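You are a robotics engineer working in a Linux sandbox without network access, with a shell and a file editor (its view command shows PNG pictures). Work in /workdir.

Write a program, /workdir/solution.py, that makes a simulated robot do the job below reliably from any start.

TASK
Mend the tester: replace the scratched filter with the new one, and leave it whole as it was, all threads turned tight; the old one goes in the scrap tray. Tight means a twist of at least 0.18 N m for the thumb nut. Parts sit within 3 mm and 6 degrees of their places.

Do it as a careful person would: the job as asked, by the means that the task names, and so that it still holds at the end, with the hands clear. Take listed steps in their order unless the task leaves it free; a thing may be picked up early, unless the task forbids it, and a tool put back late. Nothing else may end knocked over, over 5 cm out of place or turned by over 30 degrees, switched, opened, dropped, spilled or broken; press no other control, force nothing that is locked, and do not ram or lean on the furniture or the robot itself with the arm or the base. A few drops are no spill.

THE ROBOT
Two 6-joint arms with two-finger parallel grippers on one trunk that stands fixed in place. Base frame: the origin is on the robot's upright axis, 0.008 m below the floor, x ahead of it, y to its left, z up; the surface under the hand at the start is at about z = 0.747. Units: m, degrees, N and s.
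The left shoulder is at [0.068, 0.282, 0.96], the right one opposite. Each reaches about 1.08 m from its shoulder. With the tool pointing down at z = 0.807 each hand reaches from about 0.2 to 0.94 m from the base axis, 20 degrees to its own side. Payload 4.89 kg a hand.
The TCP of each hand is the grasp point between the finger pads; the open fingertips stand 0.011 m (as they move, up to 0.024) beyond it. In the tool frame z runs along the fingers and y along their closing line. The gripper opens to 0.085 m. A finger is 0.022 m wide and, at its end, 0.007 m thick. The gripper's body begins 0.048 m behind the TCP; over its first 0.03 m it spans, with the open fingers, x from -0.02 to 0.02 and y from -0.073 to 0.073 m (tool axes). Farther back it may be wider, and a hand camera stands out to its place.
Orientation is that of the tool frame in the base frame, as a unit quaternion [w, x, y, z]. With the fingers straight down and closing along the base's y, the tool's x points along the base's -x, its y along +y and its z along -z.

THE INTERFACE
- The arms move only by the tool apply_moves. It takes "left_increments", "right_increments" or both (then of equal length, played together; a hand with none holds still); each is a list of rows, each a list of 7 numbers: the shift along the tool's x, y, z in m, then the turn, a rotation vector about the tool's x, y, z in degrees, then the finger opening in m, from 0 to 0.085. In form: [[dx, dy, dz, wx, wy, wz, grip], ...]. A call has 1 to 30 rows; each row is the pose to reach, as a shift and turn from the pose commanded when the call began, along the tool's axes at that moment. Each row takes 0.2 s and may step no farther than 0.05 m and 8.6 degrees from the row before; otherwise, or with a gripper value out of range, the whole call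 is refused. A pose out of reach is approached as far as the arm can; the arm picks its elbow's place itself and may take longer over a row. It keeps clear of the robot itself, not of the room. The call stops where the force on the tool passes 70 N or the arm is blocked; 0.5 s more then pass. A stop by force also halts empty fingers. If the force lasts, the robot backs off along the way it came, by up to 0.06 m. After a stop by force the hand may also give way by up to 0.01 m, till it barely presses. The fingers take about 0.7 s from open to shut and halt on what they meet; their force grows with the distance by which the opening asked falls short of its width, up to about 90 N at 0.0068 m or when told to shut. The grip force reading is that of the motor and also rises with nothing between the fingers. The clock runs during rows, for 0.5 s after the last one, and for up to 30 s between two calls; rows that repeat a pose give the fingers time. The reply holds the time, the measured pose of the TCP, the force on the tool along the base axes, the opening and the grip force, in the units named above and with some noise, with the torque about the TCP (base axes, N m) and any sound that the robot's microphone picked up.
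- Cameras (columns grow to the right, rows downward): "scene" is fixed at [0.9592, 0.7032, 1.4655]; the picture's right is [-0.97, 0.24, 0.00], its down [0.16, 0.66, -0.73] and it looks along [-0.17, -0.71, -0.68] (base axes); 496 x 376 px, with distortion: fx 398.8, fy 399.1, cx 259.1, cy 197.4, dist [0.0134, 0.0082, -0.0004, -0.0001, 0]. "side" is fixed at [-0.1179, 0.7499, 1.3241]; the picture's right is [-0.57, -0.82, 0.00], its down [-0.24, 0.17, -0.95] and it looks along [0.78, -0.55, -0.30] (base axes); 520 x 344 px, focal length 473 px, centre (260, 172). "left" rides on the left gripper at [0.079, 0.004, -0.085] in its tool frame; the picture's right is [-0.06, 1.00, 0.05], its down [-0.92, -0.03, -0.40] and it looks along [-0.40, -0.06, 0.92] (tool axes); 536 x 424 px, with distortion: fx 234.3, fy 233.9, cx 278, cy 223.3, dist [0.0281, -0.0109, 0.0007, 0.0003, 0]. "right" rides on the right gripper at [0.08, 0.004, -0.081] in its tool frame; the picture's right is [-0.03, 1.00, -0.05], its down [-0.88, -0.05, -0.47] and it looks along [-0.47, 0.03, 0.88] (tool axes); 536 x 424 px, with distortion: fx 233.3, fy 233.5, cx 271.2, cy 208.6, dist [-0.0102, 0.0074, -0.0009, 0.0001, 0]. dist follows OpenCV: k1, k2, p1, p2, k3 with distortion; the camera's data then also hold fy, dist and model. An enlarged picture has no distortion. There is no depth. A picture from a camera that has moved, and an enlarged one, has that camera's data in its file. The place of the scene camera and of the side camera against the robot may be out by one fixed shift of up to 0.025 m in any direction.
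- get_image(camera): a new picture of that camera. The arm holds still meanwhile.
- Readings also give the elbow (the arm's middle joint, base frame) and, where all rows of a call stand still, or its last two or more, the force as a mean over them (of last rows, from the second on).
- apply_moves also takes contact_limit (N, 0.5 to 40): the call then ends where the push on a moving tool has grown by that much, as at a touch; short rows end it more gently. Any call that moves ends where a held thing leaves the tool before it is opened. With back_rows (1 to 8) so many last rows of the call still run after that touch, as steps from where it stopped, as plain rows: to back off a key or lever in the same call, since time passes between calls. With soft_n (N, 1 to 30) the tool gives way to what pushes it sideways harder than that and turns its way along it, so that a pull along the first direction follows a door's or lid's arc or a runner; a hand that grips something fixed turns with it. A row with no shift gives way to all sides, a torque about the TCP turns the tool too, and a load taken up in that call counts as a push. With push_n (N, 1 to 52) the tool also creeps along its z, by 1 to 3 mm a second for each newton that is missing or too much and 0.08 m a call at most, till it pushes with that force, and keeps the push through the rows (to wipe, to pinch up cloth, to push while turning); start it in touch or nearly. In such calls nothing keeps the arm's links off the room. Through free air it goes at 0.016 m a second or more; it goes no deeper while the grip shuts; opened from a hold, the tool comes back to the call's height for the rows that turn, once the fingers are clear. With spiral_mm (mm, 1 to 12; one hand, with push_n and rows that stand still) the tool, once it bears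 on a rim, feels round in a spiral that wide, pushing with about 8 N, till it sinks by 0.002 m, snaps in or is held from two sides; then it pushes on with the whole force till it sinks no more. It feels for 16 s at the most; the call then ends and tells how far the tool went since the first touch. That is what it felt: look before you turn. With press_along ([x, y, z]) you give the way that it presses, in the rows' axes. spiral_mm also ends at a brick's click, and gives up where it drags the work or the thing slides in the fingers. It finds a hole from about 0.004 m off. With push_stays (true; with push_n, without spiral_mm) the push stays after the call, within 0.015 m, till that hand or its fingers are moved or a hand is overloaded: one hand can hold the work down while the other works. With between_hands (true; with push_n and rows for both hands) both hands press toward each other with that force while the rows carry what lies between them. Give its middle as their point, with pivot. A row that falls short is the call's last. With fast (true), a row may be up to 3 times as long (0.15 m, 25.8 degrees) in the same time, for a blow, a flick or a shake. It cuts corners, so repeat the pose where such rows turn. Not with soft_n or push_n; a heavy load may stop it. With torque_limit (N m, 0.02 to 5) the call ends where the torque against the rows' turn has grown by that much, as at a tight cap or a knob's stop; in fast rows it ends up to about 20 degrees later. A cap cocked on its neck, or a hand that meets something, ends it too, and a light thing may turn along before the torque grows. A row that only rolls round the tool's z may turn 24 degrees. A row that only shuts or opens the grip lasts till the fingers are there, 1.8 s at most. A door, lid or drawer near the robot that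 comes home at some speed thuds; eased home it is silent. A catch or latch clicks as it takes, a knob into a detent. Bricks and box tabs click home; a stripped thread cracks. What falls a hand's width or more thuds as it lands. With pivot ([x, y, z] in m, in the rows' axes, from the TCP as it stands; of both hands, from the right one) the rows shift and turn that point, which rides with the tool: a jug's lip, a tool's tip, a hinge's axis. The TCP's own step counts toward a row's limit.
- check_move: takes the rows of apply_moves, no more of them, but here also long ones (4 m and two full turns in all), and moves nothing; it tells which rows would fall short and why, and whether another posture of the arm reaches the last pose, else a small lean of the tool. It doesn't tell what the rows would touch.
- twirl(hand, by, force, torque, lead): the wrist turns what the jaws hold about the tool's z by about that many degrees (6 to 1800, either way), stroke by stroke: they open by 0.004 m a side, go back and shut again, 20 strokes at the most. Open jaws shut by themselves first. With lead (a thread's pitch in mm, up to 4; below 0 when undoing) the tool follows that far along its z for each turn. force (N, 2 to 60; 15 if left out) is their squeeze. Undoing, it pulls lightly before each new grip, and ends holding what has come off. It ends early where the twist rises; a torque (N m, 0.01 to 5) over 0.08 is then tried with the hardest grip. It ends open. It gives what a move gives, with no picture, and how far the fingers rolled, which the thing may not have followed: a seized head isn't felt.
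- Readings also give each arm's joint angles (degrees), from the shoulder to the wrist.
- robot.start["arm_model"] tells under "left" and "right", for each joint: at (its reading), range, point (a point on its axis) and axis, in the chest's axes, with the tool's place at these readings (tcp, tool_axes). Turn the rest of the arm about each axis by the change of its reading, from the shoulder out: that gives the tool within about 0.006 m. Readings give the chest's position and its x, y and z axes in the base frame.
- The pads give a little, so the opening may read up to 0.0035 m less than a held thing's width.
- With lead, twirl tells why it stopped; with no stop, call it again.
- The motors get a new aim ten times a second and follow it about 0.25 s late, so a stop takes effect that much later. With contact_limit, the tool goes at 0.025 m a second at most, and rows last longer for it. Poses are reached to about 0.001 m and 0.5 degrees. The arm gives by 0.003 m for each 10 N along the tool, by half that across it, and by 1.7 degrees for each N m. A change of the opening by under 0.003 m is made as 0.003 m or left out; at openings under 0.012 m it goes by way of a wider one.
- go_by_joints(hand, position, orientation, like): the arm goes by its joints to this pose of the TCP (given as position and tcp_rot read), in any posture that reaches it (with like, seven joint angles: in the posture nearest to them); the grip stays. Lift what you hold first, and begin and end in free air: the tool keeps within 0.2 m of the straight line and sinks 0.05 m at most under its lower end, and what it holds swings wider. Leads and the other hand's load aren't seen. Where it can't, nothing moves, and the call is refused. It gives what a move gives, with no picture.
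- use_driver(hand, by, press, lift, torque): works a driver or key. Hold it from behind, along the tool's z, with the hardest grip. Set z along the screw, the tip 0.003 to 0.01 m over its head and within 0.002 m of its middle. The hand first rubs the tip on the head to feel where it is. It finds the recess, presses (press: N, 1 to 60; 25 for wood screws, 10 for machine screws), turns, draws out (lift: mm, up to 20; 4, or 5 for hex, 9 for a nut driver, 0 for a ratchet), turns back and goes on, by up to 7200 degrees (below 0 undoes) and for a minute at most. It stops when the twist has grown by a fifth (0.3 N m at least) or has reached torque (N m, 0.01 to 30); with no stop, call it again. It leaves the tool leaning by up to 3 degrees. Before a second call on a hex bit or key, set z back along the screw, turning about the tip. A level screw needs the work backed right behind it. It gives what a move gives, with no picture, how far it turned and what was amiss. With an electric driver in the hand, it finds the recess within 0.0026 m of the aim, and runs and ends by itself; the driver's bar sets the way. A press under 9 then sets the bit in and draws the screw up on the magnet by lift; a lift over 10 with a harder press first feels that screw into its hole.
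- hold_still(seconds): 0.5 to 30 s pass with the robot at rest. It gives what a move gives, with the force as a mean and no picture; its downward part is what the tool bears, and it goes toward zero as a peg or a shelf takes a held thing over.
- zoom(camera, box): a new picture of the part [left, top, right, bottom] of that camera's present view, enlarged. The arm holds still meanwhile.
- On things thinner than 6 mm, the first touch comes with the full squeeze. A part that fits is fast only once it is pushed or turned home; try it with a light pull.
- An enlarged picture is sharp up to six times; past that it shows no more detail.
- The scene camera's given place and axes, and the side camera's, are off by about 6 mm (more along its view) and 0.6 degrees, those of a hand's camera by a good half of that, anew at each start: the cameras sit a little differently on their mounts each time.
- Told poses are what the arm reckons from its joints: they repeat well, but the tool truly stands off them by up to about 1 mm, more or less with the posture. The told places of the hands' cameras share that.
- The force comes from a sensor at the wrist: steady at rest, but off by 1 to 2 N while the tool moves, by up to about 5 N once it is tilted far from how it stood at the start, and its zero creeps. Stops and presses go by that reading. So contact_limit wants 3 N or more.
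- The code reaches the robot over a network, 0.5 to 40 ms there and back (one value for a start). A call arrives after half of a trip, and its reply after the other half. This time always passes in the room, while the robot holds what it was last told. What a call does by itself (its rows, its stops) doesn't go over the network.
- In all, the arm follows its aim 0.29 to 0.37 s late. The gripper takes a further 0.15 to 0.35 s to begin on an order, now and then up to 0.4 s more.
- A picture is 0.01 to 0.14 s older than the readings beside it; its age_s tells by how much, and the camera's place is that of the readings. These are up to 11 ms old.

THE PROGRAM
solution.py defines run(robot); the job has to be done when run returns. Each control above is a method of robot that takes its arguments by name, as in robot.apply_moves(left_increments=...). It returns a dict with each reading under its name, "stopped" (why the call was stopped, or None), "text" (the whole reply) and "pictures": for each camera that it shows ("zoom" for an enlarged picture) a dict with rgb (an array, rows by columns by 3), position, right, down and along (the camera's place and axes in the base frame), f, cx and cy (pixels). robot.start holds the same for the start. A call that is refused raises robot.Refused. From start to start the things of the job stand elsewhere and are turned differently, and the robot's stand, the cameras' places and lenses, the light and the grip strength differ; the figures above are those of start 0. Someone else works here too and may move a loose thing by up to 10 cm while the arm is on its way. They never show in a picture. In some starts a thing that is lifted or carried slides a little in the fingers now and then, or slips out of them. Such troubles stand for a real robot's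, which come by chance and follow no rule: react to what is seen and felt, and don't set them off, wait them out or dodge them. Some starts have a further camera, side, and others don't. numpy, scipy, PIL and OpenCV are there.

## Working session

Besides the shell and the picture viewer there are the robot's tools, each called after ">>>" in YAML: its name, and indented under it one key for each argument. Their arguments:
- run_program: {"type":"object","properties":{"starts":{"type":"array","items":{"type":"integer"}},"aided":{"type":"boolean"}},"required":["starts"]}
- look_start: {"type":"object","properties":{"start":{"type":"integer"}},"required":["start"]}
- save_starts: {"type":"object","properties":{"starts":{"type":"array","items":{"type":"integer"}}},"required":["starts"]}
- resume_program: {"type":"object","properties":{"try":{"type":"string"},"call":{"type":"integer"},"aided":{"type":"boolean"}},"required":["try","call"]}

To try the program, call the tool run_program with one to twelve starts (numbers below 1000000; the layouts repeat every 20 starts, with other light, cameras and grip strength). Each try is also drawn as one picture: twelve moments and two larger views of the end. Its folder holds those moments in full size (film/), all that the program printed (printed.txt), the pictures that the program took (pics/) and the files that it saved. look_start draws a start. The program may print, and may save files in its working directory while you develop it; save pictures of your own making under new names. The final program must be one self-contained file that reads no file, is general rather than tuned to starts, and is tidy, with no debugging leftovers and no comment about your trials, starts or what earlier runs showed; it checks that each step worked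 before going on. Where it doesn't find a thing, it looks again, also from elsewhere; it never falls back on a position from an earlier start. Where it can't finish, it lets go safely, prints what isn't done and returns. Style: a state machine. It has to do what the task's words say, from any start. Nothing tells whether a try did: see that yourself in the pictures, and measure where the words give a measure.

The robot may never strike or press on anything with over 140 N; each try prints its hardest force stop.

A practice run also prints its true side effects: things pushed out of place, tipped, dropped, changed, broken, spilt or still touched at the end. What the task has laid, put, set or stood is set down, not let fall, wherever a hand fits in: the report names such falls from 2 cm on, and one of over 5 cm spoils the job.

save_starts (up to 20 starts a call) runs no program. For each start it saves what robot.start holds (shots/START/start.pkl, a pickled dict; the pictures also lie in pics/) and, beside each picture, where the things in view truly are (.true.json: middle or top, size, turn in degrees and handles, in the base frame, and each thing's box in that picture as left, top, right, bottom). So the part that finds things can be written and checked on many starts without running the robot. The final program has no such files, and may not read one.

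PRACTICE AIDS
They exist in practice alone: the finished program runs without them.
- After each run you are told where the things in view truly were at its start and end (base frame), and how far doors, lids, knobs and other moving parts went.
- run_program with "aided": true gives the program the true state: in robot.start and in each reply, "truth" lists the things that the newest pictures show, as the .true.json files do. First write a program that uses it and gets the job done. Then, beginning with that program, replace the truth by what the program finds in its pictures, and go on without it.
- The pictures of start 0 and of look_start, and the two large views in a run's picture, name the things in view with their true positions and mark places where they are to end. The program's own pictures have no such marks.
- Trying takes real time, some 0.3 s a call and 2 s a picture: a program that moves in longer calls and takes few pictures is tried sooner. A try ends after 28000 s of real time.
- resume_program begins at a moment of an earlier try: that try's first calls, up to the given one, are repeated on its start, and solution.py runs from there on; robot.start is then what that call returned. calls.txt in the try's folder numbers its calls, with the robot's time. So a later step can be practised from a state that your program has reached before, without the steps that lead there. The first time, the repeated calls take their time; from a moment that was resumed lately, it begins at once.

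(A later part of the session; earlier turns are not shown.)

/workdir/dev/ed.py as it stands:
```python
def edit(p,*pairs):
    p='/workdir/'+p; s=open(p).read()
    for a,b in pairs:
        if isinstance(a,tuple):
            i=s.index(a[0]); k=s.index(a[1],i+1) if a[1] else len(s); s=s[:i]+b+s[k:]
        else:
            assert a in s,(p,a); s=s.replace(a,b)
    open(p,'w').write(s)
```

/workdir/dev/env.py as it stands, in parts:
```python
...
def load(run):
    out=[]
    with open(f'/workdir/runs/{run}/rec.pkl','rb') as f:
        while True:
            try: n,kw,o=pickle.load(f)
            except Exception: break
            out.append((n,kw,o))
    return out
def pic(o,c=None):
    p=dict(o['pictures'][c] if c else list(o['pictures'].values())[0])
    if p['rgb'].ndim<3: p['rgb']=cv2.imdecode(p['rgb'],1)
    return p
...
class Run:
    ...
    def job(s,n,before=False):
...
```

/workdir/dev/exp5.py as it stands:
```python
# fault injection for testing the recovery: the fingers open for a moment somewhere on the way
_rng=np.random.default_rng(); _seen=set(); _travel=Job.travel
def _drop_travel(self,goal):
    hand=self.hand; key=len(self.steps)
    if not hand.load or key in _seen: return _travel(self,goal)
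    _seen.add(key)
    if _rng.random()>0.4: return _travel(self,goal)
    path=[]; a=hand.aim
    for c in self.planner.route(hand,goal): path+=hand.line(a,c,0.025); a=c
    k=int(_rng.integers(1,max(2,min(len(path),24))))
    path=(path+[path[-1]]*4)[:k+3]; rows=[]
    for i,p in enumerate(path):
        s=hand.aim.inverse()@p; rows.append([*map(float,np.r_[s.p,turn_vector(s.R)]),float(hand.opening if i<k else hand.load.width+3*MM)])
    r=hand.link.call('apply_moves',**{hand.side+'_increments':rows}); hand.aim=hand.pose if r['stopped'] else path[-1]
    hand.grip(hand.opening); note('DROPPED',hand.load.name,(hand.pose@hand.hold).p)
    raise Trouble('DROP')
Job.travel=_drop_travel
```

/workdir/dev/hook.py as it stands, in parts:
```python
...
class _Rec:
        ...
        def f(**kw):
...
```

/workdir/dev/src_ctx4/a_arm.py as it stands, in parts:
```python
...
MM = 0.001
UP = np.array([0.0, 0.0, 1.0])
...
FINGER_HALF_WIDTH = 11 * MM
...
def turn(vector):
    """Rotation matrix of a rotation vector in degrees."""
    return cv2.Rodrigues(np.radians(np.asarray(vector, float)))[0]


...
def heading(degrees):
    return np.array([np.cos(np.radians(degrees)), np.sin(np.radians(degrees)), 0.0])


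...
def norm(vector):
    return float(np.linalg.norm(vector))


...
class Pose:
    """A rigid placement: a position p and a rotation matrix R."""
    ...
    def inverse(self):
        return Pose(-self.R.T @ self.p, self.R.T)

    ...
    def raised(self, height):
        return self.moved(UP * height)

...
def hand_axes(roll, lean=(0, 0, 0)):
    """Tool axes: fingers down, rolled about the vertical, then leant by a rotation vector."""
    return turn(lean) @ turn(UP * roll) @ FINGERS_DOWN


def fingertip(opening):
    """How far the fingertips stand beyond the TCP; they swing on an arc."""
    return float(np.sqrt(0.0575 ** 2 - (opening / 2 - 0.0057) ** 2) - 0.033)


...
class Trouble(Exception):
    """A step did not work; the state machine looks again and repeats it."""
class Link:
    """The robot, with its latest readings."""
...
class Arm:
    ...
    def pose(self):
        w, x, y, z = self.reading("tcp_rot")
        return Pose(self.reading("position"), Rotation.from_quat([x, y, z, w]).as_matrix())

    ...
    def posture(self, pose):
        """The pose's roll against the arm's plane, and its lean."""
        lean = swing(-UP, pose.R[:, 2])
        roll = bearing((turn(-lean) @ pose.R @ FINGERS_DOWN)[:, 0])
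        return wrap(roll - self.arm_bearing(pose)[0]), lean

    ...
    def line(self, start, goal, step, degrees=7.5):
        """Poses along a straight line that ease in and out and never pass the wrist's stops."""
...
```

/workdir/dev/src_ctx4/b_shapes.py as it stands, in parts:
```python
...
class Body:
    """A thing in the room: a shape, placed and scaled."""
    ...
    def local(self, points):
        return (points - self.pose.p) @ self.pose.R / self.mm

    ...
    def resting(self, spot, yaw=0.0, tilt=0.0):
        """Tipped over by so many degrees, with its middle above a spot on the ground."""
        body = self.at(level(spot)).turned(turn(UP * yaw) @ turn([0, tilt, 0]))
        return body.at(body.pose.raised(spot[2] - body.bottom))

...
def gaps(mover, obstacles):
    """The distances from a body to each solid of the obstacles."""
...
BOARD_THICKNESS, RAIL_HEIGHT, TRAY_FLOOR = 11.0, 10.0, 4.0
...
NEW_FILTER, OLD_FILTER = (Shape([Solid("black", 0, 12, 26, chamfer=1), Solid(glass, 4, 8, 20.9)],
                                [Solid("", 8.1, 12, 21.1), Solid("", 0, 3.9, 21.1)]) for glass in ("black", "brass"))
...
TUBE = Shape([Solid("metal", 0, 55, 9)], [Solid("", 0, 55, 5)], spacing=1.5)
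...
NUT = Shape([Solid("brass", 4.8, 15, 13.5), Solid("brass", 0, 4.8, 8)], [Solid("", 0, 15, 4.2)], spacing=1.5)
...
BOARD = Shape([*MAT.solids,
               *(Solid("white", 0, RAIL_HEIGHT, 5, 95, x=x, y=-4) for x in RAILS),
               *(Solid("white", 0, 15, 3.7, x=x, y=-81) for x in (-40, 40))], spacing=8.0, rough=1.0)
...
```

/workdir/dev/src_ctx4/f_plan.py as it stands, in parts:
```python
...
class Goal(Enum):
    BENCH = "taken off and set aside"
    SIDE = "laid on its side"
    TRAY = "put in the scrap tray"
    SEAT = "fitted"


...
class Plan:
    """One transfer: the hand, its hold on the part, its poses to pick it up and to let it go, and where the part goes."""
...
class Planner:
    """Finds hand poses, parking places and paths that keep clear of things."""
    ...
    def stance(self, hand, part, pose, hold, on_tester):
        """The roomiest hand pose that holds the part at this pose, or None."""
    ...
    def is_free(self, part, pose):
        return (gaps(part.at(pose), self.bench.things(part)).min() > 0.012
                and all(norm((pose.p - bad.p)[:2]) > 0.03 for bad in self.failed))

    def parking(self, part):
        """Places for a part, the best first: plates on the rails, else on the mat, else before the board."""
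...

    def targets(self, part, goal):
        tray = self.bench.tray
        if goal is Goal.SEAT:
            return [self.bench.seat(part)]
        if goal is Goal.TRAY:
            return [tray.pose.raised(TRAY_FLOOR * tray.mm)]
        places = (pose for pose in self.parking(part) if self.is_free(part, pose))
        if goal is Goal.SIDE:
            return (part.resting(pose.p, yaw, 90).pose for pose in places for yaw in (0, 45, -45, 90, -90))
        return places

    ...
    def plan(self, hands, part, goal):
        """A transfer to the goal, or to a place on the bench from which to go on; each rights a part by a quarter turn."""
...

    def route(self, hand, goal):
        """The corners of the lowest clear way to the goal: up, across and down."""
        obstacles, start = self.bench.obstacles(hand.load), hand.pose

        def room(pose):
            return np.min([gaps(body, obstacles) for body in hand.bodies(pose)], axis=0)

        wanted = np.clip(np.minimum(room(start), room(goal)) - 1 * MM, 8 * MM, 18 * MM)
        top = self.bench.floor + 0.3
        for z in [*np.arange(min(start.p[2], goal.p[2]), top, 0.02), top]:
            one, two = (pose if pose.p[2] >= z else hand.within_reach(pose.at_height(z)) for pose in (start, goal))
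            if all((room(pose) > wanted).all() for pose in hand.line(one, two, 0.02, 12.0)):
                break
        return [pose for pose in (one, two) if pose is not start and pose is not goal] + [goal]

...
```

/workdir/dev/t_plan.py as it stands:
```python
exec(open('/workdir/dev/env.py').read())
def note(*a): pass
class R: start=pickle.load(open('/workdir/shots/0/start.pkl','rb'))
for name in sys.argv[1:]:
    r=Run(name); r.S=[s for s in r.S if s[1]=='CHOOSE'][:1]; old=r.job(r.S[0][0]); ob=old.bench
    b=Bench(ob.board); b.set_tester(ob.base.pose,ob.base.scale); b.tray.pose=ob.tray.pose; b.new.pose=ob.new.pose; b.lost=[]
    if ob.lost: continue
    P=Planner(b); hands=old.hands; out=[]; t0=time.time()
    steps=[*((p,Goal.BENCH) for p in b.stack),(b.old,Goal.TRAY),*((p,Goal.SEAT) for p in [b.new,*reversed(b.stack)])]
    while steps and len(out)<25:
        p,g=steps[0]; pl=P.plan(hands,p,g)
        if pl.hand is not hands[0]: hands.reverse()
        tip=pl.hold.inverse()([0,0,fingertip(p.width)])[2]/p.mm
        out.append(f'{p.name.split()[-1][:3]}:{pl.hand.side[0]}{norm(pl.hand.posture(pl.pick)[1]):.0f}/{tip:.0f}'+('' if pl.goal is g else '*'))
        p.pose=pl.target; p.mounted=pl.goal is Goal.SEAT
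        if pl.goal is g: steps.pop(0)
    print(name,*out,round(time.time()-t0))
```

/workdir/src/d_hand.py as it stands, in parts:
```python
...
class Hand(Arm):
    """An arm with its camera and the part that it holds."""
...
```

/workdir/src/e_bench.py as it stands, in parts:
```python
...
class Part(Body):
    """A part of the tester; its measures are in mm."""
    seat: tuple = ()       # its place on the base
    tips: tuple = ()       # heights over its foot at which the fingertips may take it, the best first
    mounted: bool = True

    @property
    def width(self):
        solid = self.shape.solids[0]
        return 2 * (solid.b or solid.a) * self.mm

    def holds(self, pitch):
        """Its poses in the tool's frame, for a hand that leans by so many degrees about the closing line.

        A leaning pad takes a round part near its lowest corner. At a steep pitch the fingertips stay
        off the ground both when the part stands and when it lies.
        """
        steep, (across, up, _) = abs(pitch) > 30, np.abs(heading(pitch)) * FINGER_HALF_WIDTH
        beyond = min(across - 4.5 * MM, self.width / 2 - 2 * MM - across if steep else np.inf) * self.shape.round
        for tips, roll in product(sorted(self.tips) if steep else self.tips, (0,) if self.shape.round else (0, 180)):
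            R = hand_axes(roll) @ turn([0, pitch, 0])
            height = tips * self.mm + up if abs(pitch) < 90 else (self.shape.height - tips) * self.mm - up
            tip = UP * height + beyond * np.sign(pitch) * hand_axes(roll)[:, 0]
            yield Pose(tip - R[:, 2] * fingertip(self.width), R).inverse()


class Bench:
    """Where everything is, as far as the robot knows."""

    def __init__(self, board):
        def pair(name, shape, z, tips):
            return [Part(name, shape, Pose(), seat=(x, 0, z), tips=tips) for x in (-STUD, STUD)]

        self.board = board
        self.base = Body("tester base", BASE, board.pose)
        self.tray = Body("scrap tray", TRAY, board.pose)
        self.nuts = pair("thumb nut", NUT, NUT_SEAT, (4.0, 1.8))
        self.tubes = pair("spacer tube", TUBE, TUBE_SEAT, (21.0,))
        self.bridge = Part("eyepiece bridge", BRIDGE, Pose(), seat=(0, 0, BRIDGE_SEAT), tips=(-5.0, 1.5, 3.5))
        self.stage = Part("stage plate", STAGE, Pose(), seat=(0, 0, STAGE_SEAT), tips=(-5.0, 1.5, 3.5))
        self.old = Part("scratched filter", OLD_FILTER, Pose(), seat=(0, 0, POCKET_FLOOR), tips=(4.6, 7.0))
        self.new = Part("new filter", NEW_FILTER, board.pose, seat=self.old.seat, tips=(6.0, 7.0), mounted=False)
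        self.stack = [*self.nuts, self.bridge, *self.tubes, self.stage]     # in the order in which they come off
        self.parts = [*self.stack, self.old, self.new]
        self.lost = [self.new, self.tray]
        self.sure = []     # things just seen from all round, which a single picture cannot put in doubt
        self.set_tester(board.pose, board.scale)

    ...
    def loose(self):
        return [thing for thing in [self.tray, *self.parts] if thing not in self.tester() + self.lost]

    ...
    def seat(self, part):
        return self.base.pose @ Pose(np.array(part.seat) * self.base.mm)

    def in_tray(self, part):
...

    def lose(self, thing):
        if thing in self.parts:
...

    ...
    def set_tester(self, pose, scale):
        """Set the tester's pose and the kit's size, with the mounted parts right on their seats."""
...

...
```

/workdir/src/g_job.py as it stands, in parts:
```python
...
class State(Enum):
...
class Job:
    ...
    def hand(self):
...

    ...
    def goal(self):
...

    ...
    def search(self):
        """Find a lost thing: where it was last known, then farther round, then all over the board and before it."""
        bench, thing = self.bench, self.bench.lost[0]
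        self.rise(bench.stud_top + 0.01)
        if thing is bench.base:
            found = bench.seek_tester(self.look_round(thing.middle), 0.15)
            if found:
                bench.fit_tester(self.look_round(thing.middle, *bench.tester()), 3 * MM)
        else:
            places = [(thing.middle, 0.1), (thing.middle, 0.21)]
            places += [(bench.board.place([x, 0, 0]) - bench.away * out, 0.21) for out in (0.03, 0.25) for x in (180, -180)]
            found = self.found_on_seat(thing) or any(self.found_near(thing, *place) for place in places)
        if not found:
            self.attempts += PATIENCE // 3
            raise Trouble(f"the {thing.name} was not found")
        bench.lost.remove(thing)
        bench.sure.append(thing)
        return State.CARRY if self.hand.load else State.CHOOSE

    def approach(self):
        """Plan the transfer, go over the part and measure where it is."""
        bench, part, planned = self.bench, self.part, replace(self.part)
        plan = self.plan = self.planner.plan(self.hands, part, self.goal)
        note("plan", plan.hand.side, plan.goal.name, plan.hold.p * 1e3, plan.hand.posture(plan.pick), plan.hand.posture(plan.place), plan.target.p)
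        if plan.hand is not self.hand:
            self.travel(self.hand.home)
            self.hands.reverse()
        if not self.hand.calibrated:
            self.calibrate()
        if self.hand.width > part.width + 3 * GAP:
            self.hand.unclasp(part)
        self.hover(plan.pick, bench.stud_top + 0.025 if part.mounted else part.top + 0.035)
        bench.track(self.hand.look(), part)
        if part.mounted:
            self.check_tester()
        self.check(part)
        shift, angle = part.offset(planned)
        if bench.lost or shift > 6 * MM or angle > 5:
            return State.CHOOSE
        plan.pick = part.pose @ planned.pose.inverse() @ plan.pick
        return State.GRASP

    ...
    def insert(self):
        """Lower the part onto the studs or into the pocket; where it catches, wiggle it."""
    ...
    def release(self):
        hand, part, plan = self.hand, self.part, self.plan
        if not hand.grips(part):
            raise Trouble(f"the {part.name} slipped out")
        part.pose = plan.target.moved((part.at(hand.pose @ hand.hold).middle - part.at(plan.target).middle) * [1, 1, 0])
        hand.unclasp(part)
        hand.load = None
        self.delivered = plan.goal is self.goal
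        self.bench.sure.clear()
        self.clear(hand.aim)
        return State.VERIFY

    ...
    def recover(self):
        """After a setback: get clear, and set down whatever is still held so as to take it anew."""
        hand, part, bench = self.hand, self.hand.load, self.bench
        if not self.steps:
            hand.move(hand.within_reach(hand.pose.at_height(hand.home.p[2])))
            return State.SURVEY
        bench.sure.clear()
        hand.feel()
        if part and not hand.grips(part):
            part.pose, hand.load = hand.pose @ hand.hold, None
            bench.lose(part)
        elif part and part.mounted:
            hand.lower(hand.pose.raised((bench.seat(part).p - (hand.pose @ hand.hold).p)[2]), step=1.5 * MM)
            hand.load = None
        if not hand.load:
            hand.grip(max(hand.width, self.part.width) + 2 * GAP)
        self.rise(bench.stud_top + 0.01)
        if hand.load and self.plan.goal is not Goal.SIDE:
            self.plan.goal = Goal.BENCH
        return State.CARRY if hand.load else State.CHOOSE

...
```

```bash
cd /workdir && cat > dev/t_drop.py <<'E'
exec(open('/workdir/dev/env.py').read())
def note(*a): pass
STARTS={}
def hands_of(run,side):
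    if run not in STARTS:
        s=pickle.load(open(f'/workdir/runs/{run}/rec.pkl','rb'))[2]; s['pictures']={c:pic(s,c) for c in('left','right')}; STARTS[run]=s
    class R: start=STARTS[run]
    l=Link(R); return sorted([Hand(l,s) for s in('left','right')],key=lambda h:h.side!=side)
def solve(P,hands,p,g):
    out=[]
    for _ in range(5):
        try: pl=P.plan(hands,p,g)
        except Trouble as t: pl=None
        if not pl: return out+['FAIL']
        if pl.hand is not hands[0]: hands.reverse()
        tip=pl.hold.inverse()([0,0,fingertip(p.width)])/p.mm
        out.append(f'{pl.goal.name}:{pl.hand.side[0]} lean{norm(pl.hand.posture(pl.pick)[1]):.0f}>{norm(pl.hand.posture(pl.place)[1]):.0f} tip{tip[0]:.0f},{tip[2]:.0f}')
        p.pose=pl.target; p.mounted=pl.goal is Goal.SEAT
        if pl.goal is g and (p.pose.tilt<30): break
    return out
def cases():
    for c in pickle.load(open('/workdir/dev/cases.pkl','rb')):
        if not c['ok']: continue
        b=Bench(Body('board',BOARD,Pose(*c['board']),c['bs'])); b.set_tester(Pose(*c['base']),c['scale']); b.tray.pose=Pose(*c['tray']); b.new.pose=Pose(*c['new']); b.lost=[]
        P=Planner(b); hands=hands_of(c['run'],c['side']); steps=[*((p,Goal.BENCH) for p in b.stack),(b.old,Goal.TRAY),(b.new,Goal.SEAT)]
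        name=f"{c['run']}:{c['n']}"
        if sys.argv[1:] and name not in sys.argv: continue
        for p,g in steps[:c['k']]: solve(P,hands,p,g)
        p,g=steps[c['k']]; p.pose=Pose(*c['pose']); p.mounted=False
        for q in b.loose():
            if q is not p and gaps(p,[q]).min()<-2*MM: b.lost.append(q)
        yield name,P,hands,p,g
    for run in('018_start16','018_start17','018_start24','018_start30'):
        if sys.argv[1:] and run not in sys.argv: continue
        r=Run(run); r.S=[s for s in r.S if s[1]=='APPROACH'][-1:]; j=r.job(r.S[0][0]); f=Bench(j.bench.board)
        for p,q in zip(j.bench.parts,f.parts): p.tips=q.tips
        yield run,Planner(j.bench),j.hands,j.part,j.goal
if __name__=='__main__':
  for name,P,hands,p,g in cases():
    t0=time.time(); b=P.bench; info=(name,p.name.split()[1],round(p.pose.tilt),b.base.local(p.middle).round()); o=solve(P,hands,p,g)
    if len(o)>1 or o==['FAIL'] or 'lean0>0' not in o[0]: print(*info,*o,f'{time.time()-t0:.0f}s',sep=' | ',flush=True)
E
python dev/t_drop.py
```

```text
015_start0:65 | nut | 90 | [ 65. -53.  13.] | FAIL | 1s
015_start0:184 | tube | 90 | [-75. -69.   8.] | FAIL | 1s
015_start0:214 | tube | 90 | [  19. -107.    8.] | BENCH:l lean45>45 tip-1,29 | 0s
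015_start1:152 | nut | 90 | [ 50.  22. 130.] | FAIL | 0s
015_start1:272 | plate | 0 | [-170.   17.   13.] | FAIL | 0s
015_start1:315 | filter | 0 | [120.  33.   6.] | TRAY:r lean27>27 tip-6,10 | 0s
015_start10:68 | nut | 90 | [149. -41.  14.] | BENCH:r lean45>45 tip3,10 | 0s
015_start10:160 | bridge | 180 | [-124. -129.    9.] | FAIL | 0s
015_start10:190 | tube | 90 | [  63. -103.    9.] | FAIL | 0s
015_start10:250 | plate | 33 | [-58. -64.  18.] | FAIL | 0s
015_start12:71 | nut | 180 | [-187.   75.    7.] | SIDE:r lean45>45 tip-3,5 | FAIL | 1s
015_start12:168 | bridge | 180 | [ -9. 173.  -1.] | FAIL | 0s
015_start12:228 | tube | 90 | [85. 76.  9.] | BENCH:l lean45>45 tip1,29 | 0s
015_start14:160 | bridge | 5 | [-207.  -37.   16.] | BENCH:l lean5>0 tip0,-5 | 0s
015_start14:250 | plate | 8 | [-70.   8.  41.] | BENCH:l lean17>9 tip-0,3 | 0s
015_start15:78 | nut | 180 | [-26. -59.   7.] | SIDE:l lean45>45 tip-3,5 | FAIL | 1s
015_start15:140 | nut | 180 | [ 90. -60.   6.] | SIDE:l lean45>45 tip-3,5 | BENCH:r lean45>45 tip-3,10 | 0s
015_start15:170 | bridge | 8 | [ -36. -187.    4.] | BENCH:l lean8>0 tip0,1 | 0s
015_start15:200 | tube | 90 | [  -0. -109.    9.] | FAIL | 1s
015_start15:230 | tube | 90 | [ 60. -78.   8.] | BENCH:l lean45>45 tip1,29 | 0s
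015_start15:260 | plate | 7 | [-113. -112.   11.] | BENCH:l lean7>0 tip0,1 | 0s
015_start5:82 | nut | 90 | [ -91. -304.    2.] | BENCH:l lean45>45 tip-3,10 | 0s
015_start5:152 | nut | 180 | [ 252. -173.   -4.] | SIDE:l lean45>45 tip-3,5 | FAIL | 0s
015_start5:182 | bridge | 4 | [-165.  -38.   15.] | BENCH:l lean4>0 tip0,-5 | 0s
015_start5:212 | tube | 90 | [ -70. -290.   -3.] | BENCH:l lean45>45 tip1,29 | 0s
015_start5:242 | tube | 90 | [   1. -200.   -3.] | BENCH:l lean45>45 tip1,29 | 0s
015_start5:272 | plate | 8 | [-253.  -57.   23.] | BENCH:l lean8>0 tip0,-5 | 0s
015_start9:223 | tube | 78 | [  48. -158.    3.] | BENCH:r lean41>39 tip-2,28 | 0s
015_start9:253 | plate | 3 | [-152.  -74.   36.] | BENCH:l lean3>0 tip0,-5 | 0s
015_start9:323 | filter | 0 | [182.  63.   6.] | SEAT:r lean18>18 tip-6,10 | 0s
018_start16 | tube | 90 | [157. -32.   9.] | FAIL | 1s
018_start17 | bridge | 17 | [  8. 110.  17.] | FAIL | 1s
018_start24 | tube | 90 | [-44. -72.   9.] | FAIL | 1s
018_start30 | filter | 0 | [289.   6.  10.] | FAIL | 2s
```

```bash
cd /workdir && python - <<'E'
import sys; sys.path.insert(0,'/workdir/dev')
from ed import edit
edit('src/f_plan.py',
('''    SIDE = "laid on its side"
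''',''),
(('''    def targets(self, part, goal):''','''    def route(self, hand, goal):'''),
'''    def targets(self, part, goal, tilt):
        tray = self.bench.tray
        if goal is Goal.SEAT:
            return [self.bench.seat(part)]
        if goal is Goal.TRAY:
            return [tray.pose.raised(TRAY_FLOOR * tray.mm)]
        places = self.parking(part)
        if tilt:
            places = (part.resting(pose.p, yaw, tilt).pose for pose in places for yaw in (0, 60, -60, 180)[:1 + tilt % 180])
        return (pose for pose in places if self.is_free(part, pose))

    def transfers(self, hands, part, start, mounted, goal, tilt):
        """The ways to take the part from a pose to the goal in one go, leaving it at this tilt; the best first."""
        middle = (start.tilt + tilt) / 2 * part.shape.round
        pitches = dict.fromkeys(sense * (middle + more) for more in (0, 9, -9, 18, -18, 27, -27) for sense in (1, -1))
        if (mounted and part.shape in (NUT, OLD_FILTER)) or (goal is Goal.SEAT and part.shape is NUT):
            pitches = [0]
        for aside, pitch, hand in product(part.asides, pitches, hands):
            for hold in part.holds(pitch, aside):
                pick = self.stance(hand, part, start, hold, mounted)
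                for target in self.targets(part, goal, tilt) if pick else ():
                    place = self.stance(hand, part, target, hold, goal is Goal.SEAT)
                    if place:
                        yield Plan(hand, hold, pick, place, goal, target)

    def first_of(self, hands, part, start, mounted, legs):
        """The first of the transfers that make these legs, each a goal and a tilt; or None."""
        for plan in islice(self.transfers(hands, part, start, mounted, *legs[0]), 40):
            if len(legs) == 1 or self.first_of(hands, part, plan.target, False, legs[1:]):
                return plan
        return None

    def plan(self, hands, part, goal):
        """The next transfer, or None. A toppled part is righted by quarter turns; a hemmed-in one first goes into the open."""
        tilt = 90 * round(part.pose.tilt / 90) * part.shape.round
        legs = [(Goal.BENCH, less) for less in range(tilt - 90, -1, -90)] or [(goal, 0)]
        return (self.first_of(hands, part, part.pose, part.mounted, legs)
                or self.first_of(hands, part, part.pose, part.mounted, [(Goal.BENCH, tilt), *legs]))

    def onward(self, plan):
        """The rest of the transfer, for the hold and the bench as they are now; at worst, the part is set aside."""
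        hand, part = plan.hand, plan.hand.load
        for goal in (plan.goal, Goal.BENCH):
            kept = [plan.target] if goal is Goal.BENCH and self.is_free(part, plan.target) else []
            for target in chain(kept, self.targets(part, goal, round(plan.target.tilt))):
                place = self.stance(hand, part, target, hand.hold, goal is Goal.SEAT)
                if place:
                    return replace(plan, place=place, goal=goal, target=target)
        raise Trouble(f"there is no place for the {part.name}")

'''))
edit('src/e_bench.py',
(('''    def holds(self, pitch):''','''class Bench:'''),
'''    @property
    def asides(self):
        """How far from its middle it may be taken, the best first."""
        return (0, 2.5 * MM) if self.shape.round else (0, 0.025, -0.025, 0.05, -0.05)

    def holds(self, pitch, aside):
        """Its poses in the tool's frame, for a hand that leans by so many degrees about the closing line.

        A leaning pad takes a round part near its lowest corner. At a steep pitch the fingertips stay
        off the ground both when the part stands and when it lies.
        """
        steep, (across, up, _) = abs(pitch) > 30, np.abs(heading(pitch)) * FINGER_HALF_WIDTH
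        if self.shape.round:
            aside = np.sign(pitch) * (aside + min(across - 4.5 * MM, self.width / 2 - 2 * MM - across if steep else np.inf))
        for tips, roll in product(sorted(self.tips) if steep else self.tips, (0,) if self.shape.round else (0, 180)):
            R = hand_axes(roll) @ turn([0, pitch, 0])
            height = tips * self.mm + up if abs(pitch) < 90 else (self.shape.height - tips) * self.mm - up
            tip = UP * height + aside * hand_axes(roll)[:, 0]
            yield Pose(tip - R[:, 2] * fingertip(self.width), R).inverse()


'''),
("TUBE_SEAT, (21.0,))","TUBE_SEAT, (21.0, 36.0))"))
edit('src/g_job.py',
("if hand.load and self.plan.goal is not Goal.SIDE:","if hand.load:"))
E
python - <<'E'
exec(open('/workdir/dev/env.py').read())
b=Bench(Body('b',BOARD,Pose(),0.97))
for p in (b.nuts[0],b.tubes[0],b.new):
  for pitch in (0,9,27,45,63,90,-90,135,171,180):
    h=next(p.holds(pitch,0)).inverse(); ft=fingertip(p.width)
    print(p.name,pitch,'dir',h.R[[0,2],2].round(2),'corners',(h([[-.011,0,ft],[.011,0,ft]])[:,[0,2]]*1e3).round(1).tolist())
E
```

```text
thumb nut 0 dir [ 0. -1.] corners [[11.0, 3.9], [-11.0, 3.9]]
thumb nut 9 dir [-0.16 -0.99] corners [[4.5, 3.9], [-17.2, 7.3]]
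thumb nut 27 dir [-0.45 -0.89] corners [[4.5, 3.9], [-15.1, 13.9]]
thumb nut 45 dir [-0.71 -0.71] corners [[4.5, 1.7], [-11.1, 17.3]]
thumb nut 63 dir [-0.89 -0.45] corners [[4.5, 1.7], [-5.5, 21.3]]
thumb nut 90 dir [-1. -0.] corners [[4.5, -9.2], [4.5, 12.8]]
thumb nut -90 dir [ 1. -0.] corners [[-4.5, 12.8], [-4.5, -9.2]]
thumb nut 135 dir [-0.71  0.71] corners [[-11.1, -2.8], [4.5, 12.8]]
thumb nut 171 dir [-0.16  0.99] corners [[-11.1, 9.4], [10.6, 12.8]]
thumb nut 180 dir [-0.  1.] corners [[-11.1, 12.8], [10.9, 12.8]]
spacer tube 0 dir [ 0. -1.] corners [[11.0, 20.4], [-11.0, 20.4]]
spacer tube 9 dir [-0.16 -0.99] corners [[4.5, 20.4], [-17.2, 23.8]]
spacer tube 27 dir [-0.45 -0.89] corners [[4.5, 20.4], [-15.1, 30.4]]
spacer tube 45 dir [-0.71 -0.71] corners [[8.8, 20.4], [-6.7, 35.9]]
spacer tube 63 dir [-0.89 -0.45] corners [[4.5, 20.4], [-5.5, 40.0]]
spacer tube 90 dir [-1. -0.] corners [[4.5, 11.0], [4.5, 33.0]]
spacer tube -90 dir [ 1. -0.] corners [[-4.5, 33.0], [-4.5, 11.0]]
spacer tube 135 dir [-0.71  0.71] corners [[-6.7, 17.4], [8.8, 33.0]]
spacer tube 171 dir [-0.16  0.99] corners [[-6.7, 29.5], [15.0, 33.0]]
spacer tube 180 dir [-0.  1.] corners [[-6.7, 33.0], [15.3, 33.0]]
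new filter 0 dir [ 0. -1.] corners [[11.0, 5.8], [-11.0, 5.8]]
new filter 9 dir [-0.16 -0.99] corners [[4.5, 5.8], [-17.2, 9.3]]
new filter 27 dir [-0.45 -0.89] corners [[4.5, 5.8], [-15.1, 15.8]]
new filter 45 dir [-0.71 -0.71] corners [[4.5, 5.8], [-11.1, 21.4]]
new filter 63 dir [-0.89 -0.45] corners [[4.5, 5.8], [-5.5, 25.4]]
new filter 90 dir [-1. -0.] corners [[4.5, -16.2], [4.5, 5.8]]
new filter -90 dir [ 1. -0.] corners [[-4.5, 5.8], [-4.5, -16.2]]
new filter 135 dir [-0.71  0.71] corners [[-11.1, -9.7], [4.5, 5.8]]
new filter 171 dir [-0.16  0.99] corners [[-17.2, 2.4], [4.5, 5.8]]
new filter 180 dir [-0.  1.] corners [[-17.5, 5.8], [4.5, 5.8]]
```

```bash
cd /workdir && sed -i 's/return (0, 2.5 \* MM) if self.shape.round else/return (0,) if self.shape.round else/' src/e_bench.py && python dev/t_drop.py | grep -E "FAIL|\|.*\|.*\|.*\|.*\|.*\|"
```

```text
015_start0:65 | nut | 90 | [ 65. -53.  13.] | BENCH:l lean9>9 tip3,13 | BENCH:r lean45>45 tip3,10 | 4s
015_start1:152 | nut | 90 | [ 50.  22. 130.] | BENCH:l lean15>15 tip5,1 | BENCH:r lean45>45 tip-3,10 | 2s
015_start10:160 | bridge | 180 | [-124. -129.    9.] | FAIL | 0s
015_start10:250 | plate | 33 | [-58. -64.  18.] | FAIL | 2s
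015_start12:71 | nut | 180 | [-187.   75.    7.] | BENCH:r lean45>45 tip-3,5 | BENCH:r lean45>45 tip3,10 | 4s
015_start12:168 | bridge | 180 | [ -9. 173.  -1.] | FAIL | 0s
015_start15:78 | nut | 180 | [-26. -59.   7.] | BENCH:l lean45>45 tip-3,5 | BENCH:r lean45>45 tip-3,10 | 6s
015_start15:140 | nut | 180 | [ 90. -60.   6.] | BENCH:l lean45>45 tip-3,5 | BENCH:r lean45>45 tip-3,10 | 0s
015_start15:200 | tube | 90 | [  -0. -109.    9.] | BENCH:l lean15>0 tip5,23 | BENCH:l lean45>45 tip1,29 | 2s
015_start5:152 | nut | 180 | [ 252. -173.   -4.] | BENCH:l lean45>45 tip-3,5 | BENCH:l lean45>45 tip-3,10 | 1s
018_start16 | tube | 90 | [157. -32.   9.] | BENCH:l lean45>45 tip1,44 | SEAT:l lean0>0 tip0,21 | 0s
018_start24 | tube | 90 | [-44. -72.   9.] | BENCH:l lean15>0 tip5,23 | BENCH:l lean45>45 tip1,29 | SEAT:l lean0>0 tip0,21 | 2s
018_start30 | filter | 0 | [289.   6.  10.] | FAIL | 2s
```

```bash
cd /workdir && python - <<'E'
import sys; sys.path.insert(0,'/workdir/dev')
from ed import edit
edit('src/g_job.py',
('''        plan = self.plan = self.planner.plan(self.hands, part, self.goal)
''','''        plan = self.plan = self.planner.plan(self.hands, part, self.goal)
        if not plan and self.goal is Goal.TRAY and bench.in_tray(part):     # it has slipped into a corner of the tray
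            self.delivered = True
            return State.CHOOSE
        if not plan:
            bench.lose(part)
            raise Trouble(f"no hand can get at the {part.name}")
'''),
("self.delivered = plan.goal is self.goal\n","self.delivered = plan.goal is self.goal and plan.target.tilt < 1\n"),
('''        bench.lost.remove(thing)
        bench.sure.append(thing)
''','''        if thing in bench.parts and norm(thing.pose.p - bench.seat(thing).p) < 2.5 * MM:
            thing.mounted = True
        bench.lost.remove(thing)
        bench.sure.append(thing)
'''))
edit('dev/exp5.py',("if _rng.random()>0.4:","if _rng.random()>(0.6 if hand.load.shape in (NUT,TUBE) else 0.25):"),("_rng.integers(1,max(2,min(len(path),24)))","_rng.integers(3,max(4,min(len(path)-1,24)))"))
E
python dev/t_plan.py 015_start{0,1,5,9,10,12,14} 2>&1 | tail -3; python dev/build.py exp=dev/exp5.py
```

```text
015_start10 nut:l0/4 nut:l0/4 bri:l0/-5 tub:l0/21 tub:l0/21 pla:l0/-5 fil:r0/5 fil:r0/6 pla:l0/-5 tub:l0/21 tub:l0/21 bri:l0/-5 nut:l0/4 nut:l0/4 1
015_start12 nut:r0/4 nut:r0/4 bri:r0/2 tub:r0/21 tub:r0/21 pla:r0/2 fil:r0/5 fil:r0/6 pla:r0/2 tub:r0/21 tub:r0/21 bri:r0/2 nut:r0/4 nut:r0/4 1
015_start14 nut:l0/4 nut:l0/4 bri:l0/-5 tub:l0/21 tub:l0/21 pla:l0/-5 fil:l0/5 fil:l0/6 pla:l0/-5 tub:l0/21 tub:l0/21 bri:l0/-5 nut:l0/4 nut:l0/4 1
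1942 lines
```

>>> run_program:
  starts: [36,37,38,20,25,32]
  aided: true

```text
start 36: the program ran to its end; ended at 975 s after 502 calls; force stops 0; side effects: none; picture: runs/019_start36/film.png
truly, at the start (base frame, m): tester base middle [0.735, -0.027, 0.81], turned -140.0 degrees; new filter middle [0.738, -0.235, 0.753], turned -51.0 degrees; stage plate middle [0.735, -0.027, 0.796], turned -140.0 degrees; eyepiece bridge middle [0.735, -0.027, 0.864], turned -140.0 degrees; spacer tube middle [0.78, 0.012, 0.827], turned -140.0 degrees; spacer tube middle [0.689, -0.065, 0.827], turned -140.0 degrees; thumb nut middle [0.78, 0.012, 0.87], turned 3.0 degrees; thumb nut middle [0.689, -0.065, 0.872], turned -110.0 degrees; scratched filter middle [0.735, -0.027, 0.785], turned -140.0 degrees; scrap top [0.633, -0.229, 0.751], turned 58.0 degrees; scrap tray middle [0.633, -0.229, 0.758], turned 58.0 degrees; teal cloth middle [0.589, -0.593, 0.76], its own corners [[0.595, -0.551, 0.741], [0.513, -0.539, 0.755], [0.578, -0.539, 0.79], [0.719, -0.632, 0.737]], 18% lying open; work board middle [0.729, -0.069, 0.749], turned -106.0 degrees; leaflet middle [0.992, -0.13, 0.869], turned -101.0 degrees
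truly, at the end (base frame, m): tester base middle [0.713, -0.102, 0.81], turned -148.0 degrees; new filter middle [0.712, -0.102, 0.785], turned -47.0 degrees; stage plate middle [0.713, -0.103, 0.796], turned -148.0 degrees; eyepiece bridge middle [0.744, 0.166, 0.767], turned 74.0 degrees; spacer tube middle [0.604, -0.116, 0.774], turned -141.0 degrees; spacer tube middle [0.662, -0.134, 0.827], turned -76.0 degrees; thumb nut middle [0.658, 0.05, 0.755], turned 139.0 degrees; thumb nut middle [0.774, -0.144, 0.755], turned 87.0 degrees; scratched filter middle [0.633, -0.229, 0.757], turned 148.0 degrees; scrap top [0.633, -0.23, 0.751], turned 58.0 degrees; teal cloth middle [0.589, -0.593, 0.76], its own corners [[0.595, -0.551, 0.741], [0.513, -0.539, 0.755], [0.578, -0.539, 0.79], [0.719, -0.632, 0.737]], 18% lying open; scrap tray middle [0.633, -0.23, 0.758], turned 58.0 degrees
carry: DROP
grasp: the thumb nut is not between the fingers
grasp: the thumb nut is not between the fingers
carry: DROP
carry: DROP
carry: DROP
carry: the arm fell short
carry: the arm fell short
carry: the arm fell short
carry: the arm fell short
carry: the arm fell short
carry: the arm fell short
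carry: the arm fell short
carry: the arm fell short
carry: the arm fell short
carry: the arm fell short
carry: the arm fell short
carry: the arm fell short
carry: the arm fell short
carry: the arm fell short
carry: the arm fell short
Not done: the spacer tube was not fitted.
Not done: the spacer tube was not fitted.
Not done: the eyepiece bridge was not fitted.
Not done: the thumb nut was not fitted.
Not done: the thumb nut was not fitted.

start 37: the program ran to its end; ended at 1473 s after 777 calls; force stops 0; side effects: none; picture: runs/019_start37/film.png
truly, at the start (base frame, m): tester base middle [0.781, 0.014, 0.807], turned -60.0 degrees; new filter middle [0.755, -0.116, 0.753], turned 28.0 degrees; stage plate middle [0.781, 0.014, 0.793], turned -60.0 degrees; eyepiece bridge middle [0.781, 0.014, 0.858], turned -60.0 degrees; spacer tube middle [0.753, 0.062, 0.822], turned -60.0 degrees; spacer tube middle [0.809, -0.035, 0.822], turned -60.0 degrees; thumb nut middle [0.753, 0.062, 0.864], turned -9.0 degrees; thumb nut middle [0.809, -0.035, 0.864], turned 128.0 degrees; scratched filter middle [0.781, 0.014, 0.783], turned -60.0 degrees; scrap top [0.735, -0.276, 0.751], turned 60.0 degrees; scrap tray middle [0.735, -0.276, 0.758], turned 60.0 degrees; teal cloth middle [0.633, -0.555, 0.76], its own corners [[0.634, -0.511, 0.742], [0.551, -0.508, 0.755], [0.616, -0.502, 0.79], [0.765, -0.58, 0.738]], 18% lying open; work board middle [0.765, -0.014, 0.749], turned -100.0 degrees; yellow t-shirt middle [0.811, 0.507, 0.769], its own corners (two of the hem, then the upper outer ends) [[0.819, 0.586, 0.738], [0.816, 0.514, 0.738], [0.706, 0.474, 0.738], [0.896, 0.55, 0.738]], the middle of its top edge [0.776, 0.428, 0.742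], 21% lying open
truly, at the end (base frame, m): tester base middle [0.786, 0.013, 0.807], turned -64.0 degrees; new filter middle [0.786, 0.013, 0.783], turned -42.0 degrees; stage plate middle [0.785, 0.013, 0.793], turned -64.0 degrees; eyepiece bridge middle [0.786, 0.014, 0.857], turned -64.0 degrees; spacer tube middle [0.761, 0.064, 0.822], turned -48.0 degrees; spacer tube middle [0.811, -0.037, 0.822], turned 175.0 degrees; thumb nut middle [0.761, 0.064, 0.863], turned 101.0 degrees; thumb nut middle [0.81, -0.037, 0.863], turned 17.0 degrees; scratched filter middle [0.734, -0.275, 0.757], turned 14.0 degrees; scrap top [0.735, -0.276, 0.751], turned 60.0 degrees; teal cloth middle [0.633, -0.555, 0.76], its own corners [[0.634, -0.511, 0.742], [0.551, -0.508, 0.755], [0.616, -0.502, 0.79], [0.765, -0.58, 0.738]], 18% lying open
carry: DROP
carry: DROP
carry: DROP
carry: DROP
carry: DROP
carry: DROP
carry: DROP
carry: DROP

start 38: the program ran to its end; ended at 994 s after 530 calls; force stops 0; side effects: none; picture: runs/019_start38/film.png
truly, at the start (base frame, m): tester base middle [0.763, 0.101, 0.815], turned -75.0 degrees; new filter middle [0.777, -0.029, 0.76], turned 59.0 degrees; stage plate middle [0.763, 0.101, 0.8], turned -75.0 degrees; eyepiece bridge middle [0.763, 0.101, 0.866], turned -75.0 degrees; spacer tube middle [0.748, 0.156, 0.83], turned -75.0 degrees; spacer tube middle [0.778, 0.046, 0.83], turned -75.0 degrees; thumb nut middle [0.748, 0.156, 0.871], turned -75.0 degrees; thumb nut middle [0.778, 0.046, 0.872], turned -133.0 degrees; scratched filter middle [0.763, 0.101, 0.79], turned -75.0 degrees; scrap top [0.873, -0.129, 0.758], turned 115.0 degrees; scrap tray middle [0.873, -0.129, 0.764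], turned 115.0 degrees; teal cloth middle [0.835, -0.392, 0.767], its own corners [[0.822, -0.351, 0.748], [0.743, -0.377, 0.762], [0.801, -0.348, 0.797], [0.969, -0.37, 0.744]], 18% lying open; work board middle [0.784, 0.081, 0.755], turned -79.0 degrees
truly, at the end (base frame, m): tester base middle [0.76, 0.101, 0.815], turned -70.0 degrees; new filter middle [0.76, 0.102, 0.79], turned -173.0 degrees; stage plate middle [0.76, 0.101, 0.8], turned -70.0 degrees; eyepiece bridge middle [0.693, 0.287, 0.773], turned -78.0 degrees; spacer tube middle [0.752, 0.093, 0.813], turned -165.0 degrees; spacer tube middle [0.779, 0.047, 0.83], turned 154.0 degrees; thumb nut middle [0.86, 0.148, 0.761], turned -157.0 degrees; thumb nut middle [0.689, 0.061, 0.761], turned -72.0 degrees; scratched filter middle [0.877, -0.113, 0.763], turned -169.0 degrees; scrap top [0.873, -0.129, 0.758], turned 115.0 degrees
carry: DROP
carry: DROP
carry: DROP
carry: DROP
grasp: the spacer tube is not between the fingers
grasp: the spacer tube is not between the fingers
grasp: the spacer tube is not between the fingers
grasp: the spacer tube is not between the fingers
grasp: the spacer tube is not between the fingers
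grasp: the spacer tube is not between the fingers
grasp: the spacer tube is not between the fingers
Not done: the spacer tube was not fitted.
Not done: the eyepiece bridge was not fitted.
Not done: the thumb nut was not fitted.
Not done: the thumb nut was not fitted.

start 20: the program ran to its end; ended at 1562 s after 854 calls; force stops 0; side effects: none; picture: runs/019_start20/film.png
truly, at the start (base frame, m): tester base middle [0.877, 0.111, 0.818], turned -101.0 degrees; new filter middle [0.983, 0.058, 0.763], turned 33.0 degrees; stage plate middle [0.877, 0.111, 0.804], turned -101.0 degrees; eyepiece bridge middle [0.877, 0.111, 0.869], turned -101.0 degrees; spacer tube middle [0.889, 0.166, 0.833], turned -101.0 degrees; spacer tube middle [0.866, 0.055, 0.833], turned -101.0 degrees; thumb nut middle [0.889, 0.166, 0.874], turned 58.0 degrees; thumb nut middle [0.866, 0.055, 0.874], turned 120.0 degrees; scratched filter middle [0.877, 0.111, 0.794], turned -101.0 degrees; scrap top [0.909, -0.178, 0.762], turned -83.0 degrees
truly, at the end (base frame, m): tester base middle [0.877, 0.112, 0.818], turned -103.0 degrees; new filter middle [0.877, 0.112, 0.794], turned 94.0 degrees; stage plate middle [0.877, 0.112, 0.804], turned -103.0 degrees; eyepiece bridge middle [0.877, 0.112, 0.869], turned 77.0 degrees; spacer tube middle [0.89, 0.167, 0.833], turned -113.0 degrees; spacer tube middle [0.865, 0.057, 0.833], turned -103.0 degrees; thumb nut middle [0.89, 0.167, 0.874], turned -3.0 degrees; thumb nut middle [0.864, 0.057, 0.874], turned 113.0 degrees; scratched filter middle [0.909, -0.177, 0.767], turned -68.0 degrees; scrap top [0.909, -0.178, 0.762], turned -83.0 degrees
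carry: DROP
carry: DROP
carry: DROP
carry: DROP
carry: DROP
carry: DROP
carry: DROP
carry: DROP

start 25: the program ran to its end; ended at 1994 s after 878 calls; force stops 0; side effects: pt nut0 on the floor; picture: runs/019_start25/film.png
truly, at the start (base frame, m): tester base middle [0.848, 0.061, 0.815], turned -87.0 degrees; new filter middle [0.915, 0.176, 0.758], turned -144.0 degrees; stage plate middle [0.848, 0.061, 0.8], turned -87.0 degrees; eyepiece bridge middle [0.848, 0.061, 0.868], turned -87.0 degrees; spacer tube middle [0.845, 0.12, 0.831], turned -87.0 degrees; spacer tube middle [0.851, 0.002, 0.831], turned -87.0 degrees; thumb nut middle [0.845, 0.12, 0.874], turned -87.0 degrees; thumb nut middle [0.851, 0.002, 0.875], turned 9.0 degrees; scratched filter middle [0.848, 0.061, 0.79], turned -87.0 degrees; scrap top [0.913, -0.151, 0.756], turned 172.0 degrees
truly, at the end (base frame, m): tester base middle [0.848, 0.059, 0.815], turned -87.0 degrees; new filter middle [0.849, 0.059, 0.79], turned -59.0 degrees; stage plate middle [0.849, 0.06, 0.8], turned -87.0 degrees; eyepiece bridge middle [0.849, 0.06, 0.868], turned -87.0 degrees; spacer tube middle [0.845, 0.118, 0.831], turned -91.0 degrees; spacer tube middle [0.852, 0.001, 0.831], turned -33.0 degrees; thumb nut middle [0.413, -0.643, 0.009], turned 4.0 degrees; thumb nut middle [0.851, 0.0, 0.874], turned -87.0 degrees; scratched filter middle [0.912, -0.152, 0.762], turned -53.0 degrees; scrap top [0.913, -0.15, 0.756], turned 172.0 degrees
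carry: DROP
carry: DROP
carry: DROP
carry: DROP
carry: DROP
search: the thumb nut was not found
search: the thumb nut was not found
Not done: the thumb nut was not fitted.

start 32: the program ran to its end; ended at 1670 s after 880 calls; force stops 0; side effects: none; picture: runs/019_start32/film.png
truly, at the start (base frame, m): tester base middle [0.727, -0.027, 0.815], turned -105.0 degrees; new filter middle [0.821, -0.142, 0.758], turned -143.0 degrees; stage plate middle [0.727, -0.027, 0.8], turned -105.0 degrees; eyepiece bridge middle [0.727, -0.027, 0.868], turned -105.0 degrees; spacer tube middle [0.742, 0.03, 0.831], turned -105.0 degrees; spacer tube middle [0.711, -0.084, 0.831], turned -105.0 degrees; thumb nut middle [0.742, 0.03, 0.874], turned -146.0 degrees; thumb nut middle [0.711, -0.084, 0.876], turned -154.0 degrees; scratched filter middle [0.727, -0.027, 0.789], turned -105.0 degrees; scrap top [0.688, -0.332, 0.756], turned -23.0 degrees; scrap tray middle [0.688, -0.332, 0.763], turned -23.0 degrees
truly, at the end (base frame, m): tester base middle [0.726, -0.026, 0.815], turned -105.0 degrees; new filter middle [0.725, -0.026, 0.79], turned -109.0 degrees; stage plate middle [0.725, -0.026, 0.8], turned 75.0 degrees; eyepiece bridge middle [0.726, -0.025, 0.868], turned -106.0 degrees; spacer tube middle [0.742, 0.031, 0.831], turned -166.0 degrees; spacer tube middle [0.71, -0.083, 0.831], turned -118.0 degrees; thumb nut middle [0.741, 0.031, 0.873], turned -6.0 degrees; thumb nut middle [0.71, -0.083, 0.873], turned 66.0 degrees; scratched filter middle [0.687, -0.335, 0.762], turned -129.0 degrees; scrap top [0.688, -0.332, 0.756], turned -23.0 degrees; teal cloth middle [0.617, -0.529, 0.765], its own corners [[0.619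, -0.486, 0.746], [0.536, -0.482, 0.76], [0.601, -0.476, 0.795], [0.749, -0.556, 0.742]], 18% lying open; scrap tray middle [0.688, -0.332, 0.763], turned -23.0 degrees
carry: DROP
carry: DROP
carry: DROP
carry: DROP
carry: DROP
carry: DROP
carry: DROP
carry: DROP
carry: DROP
```

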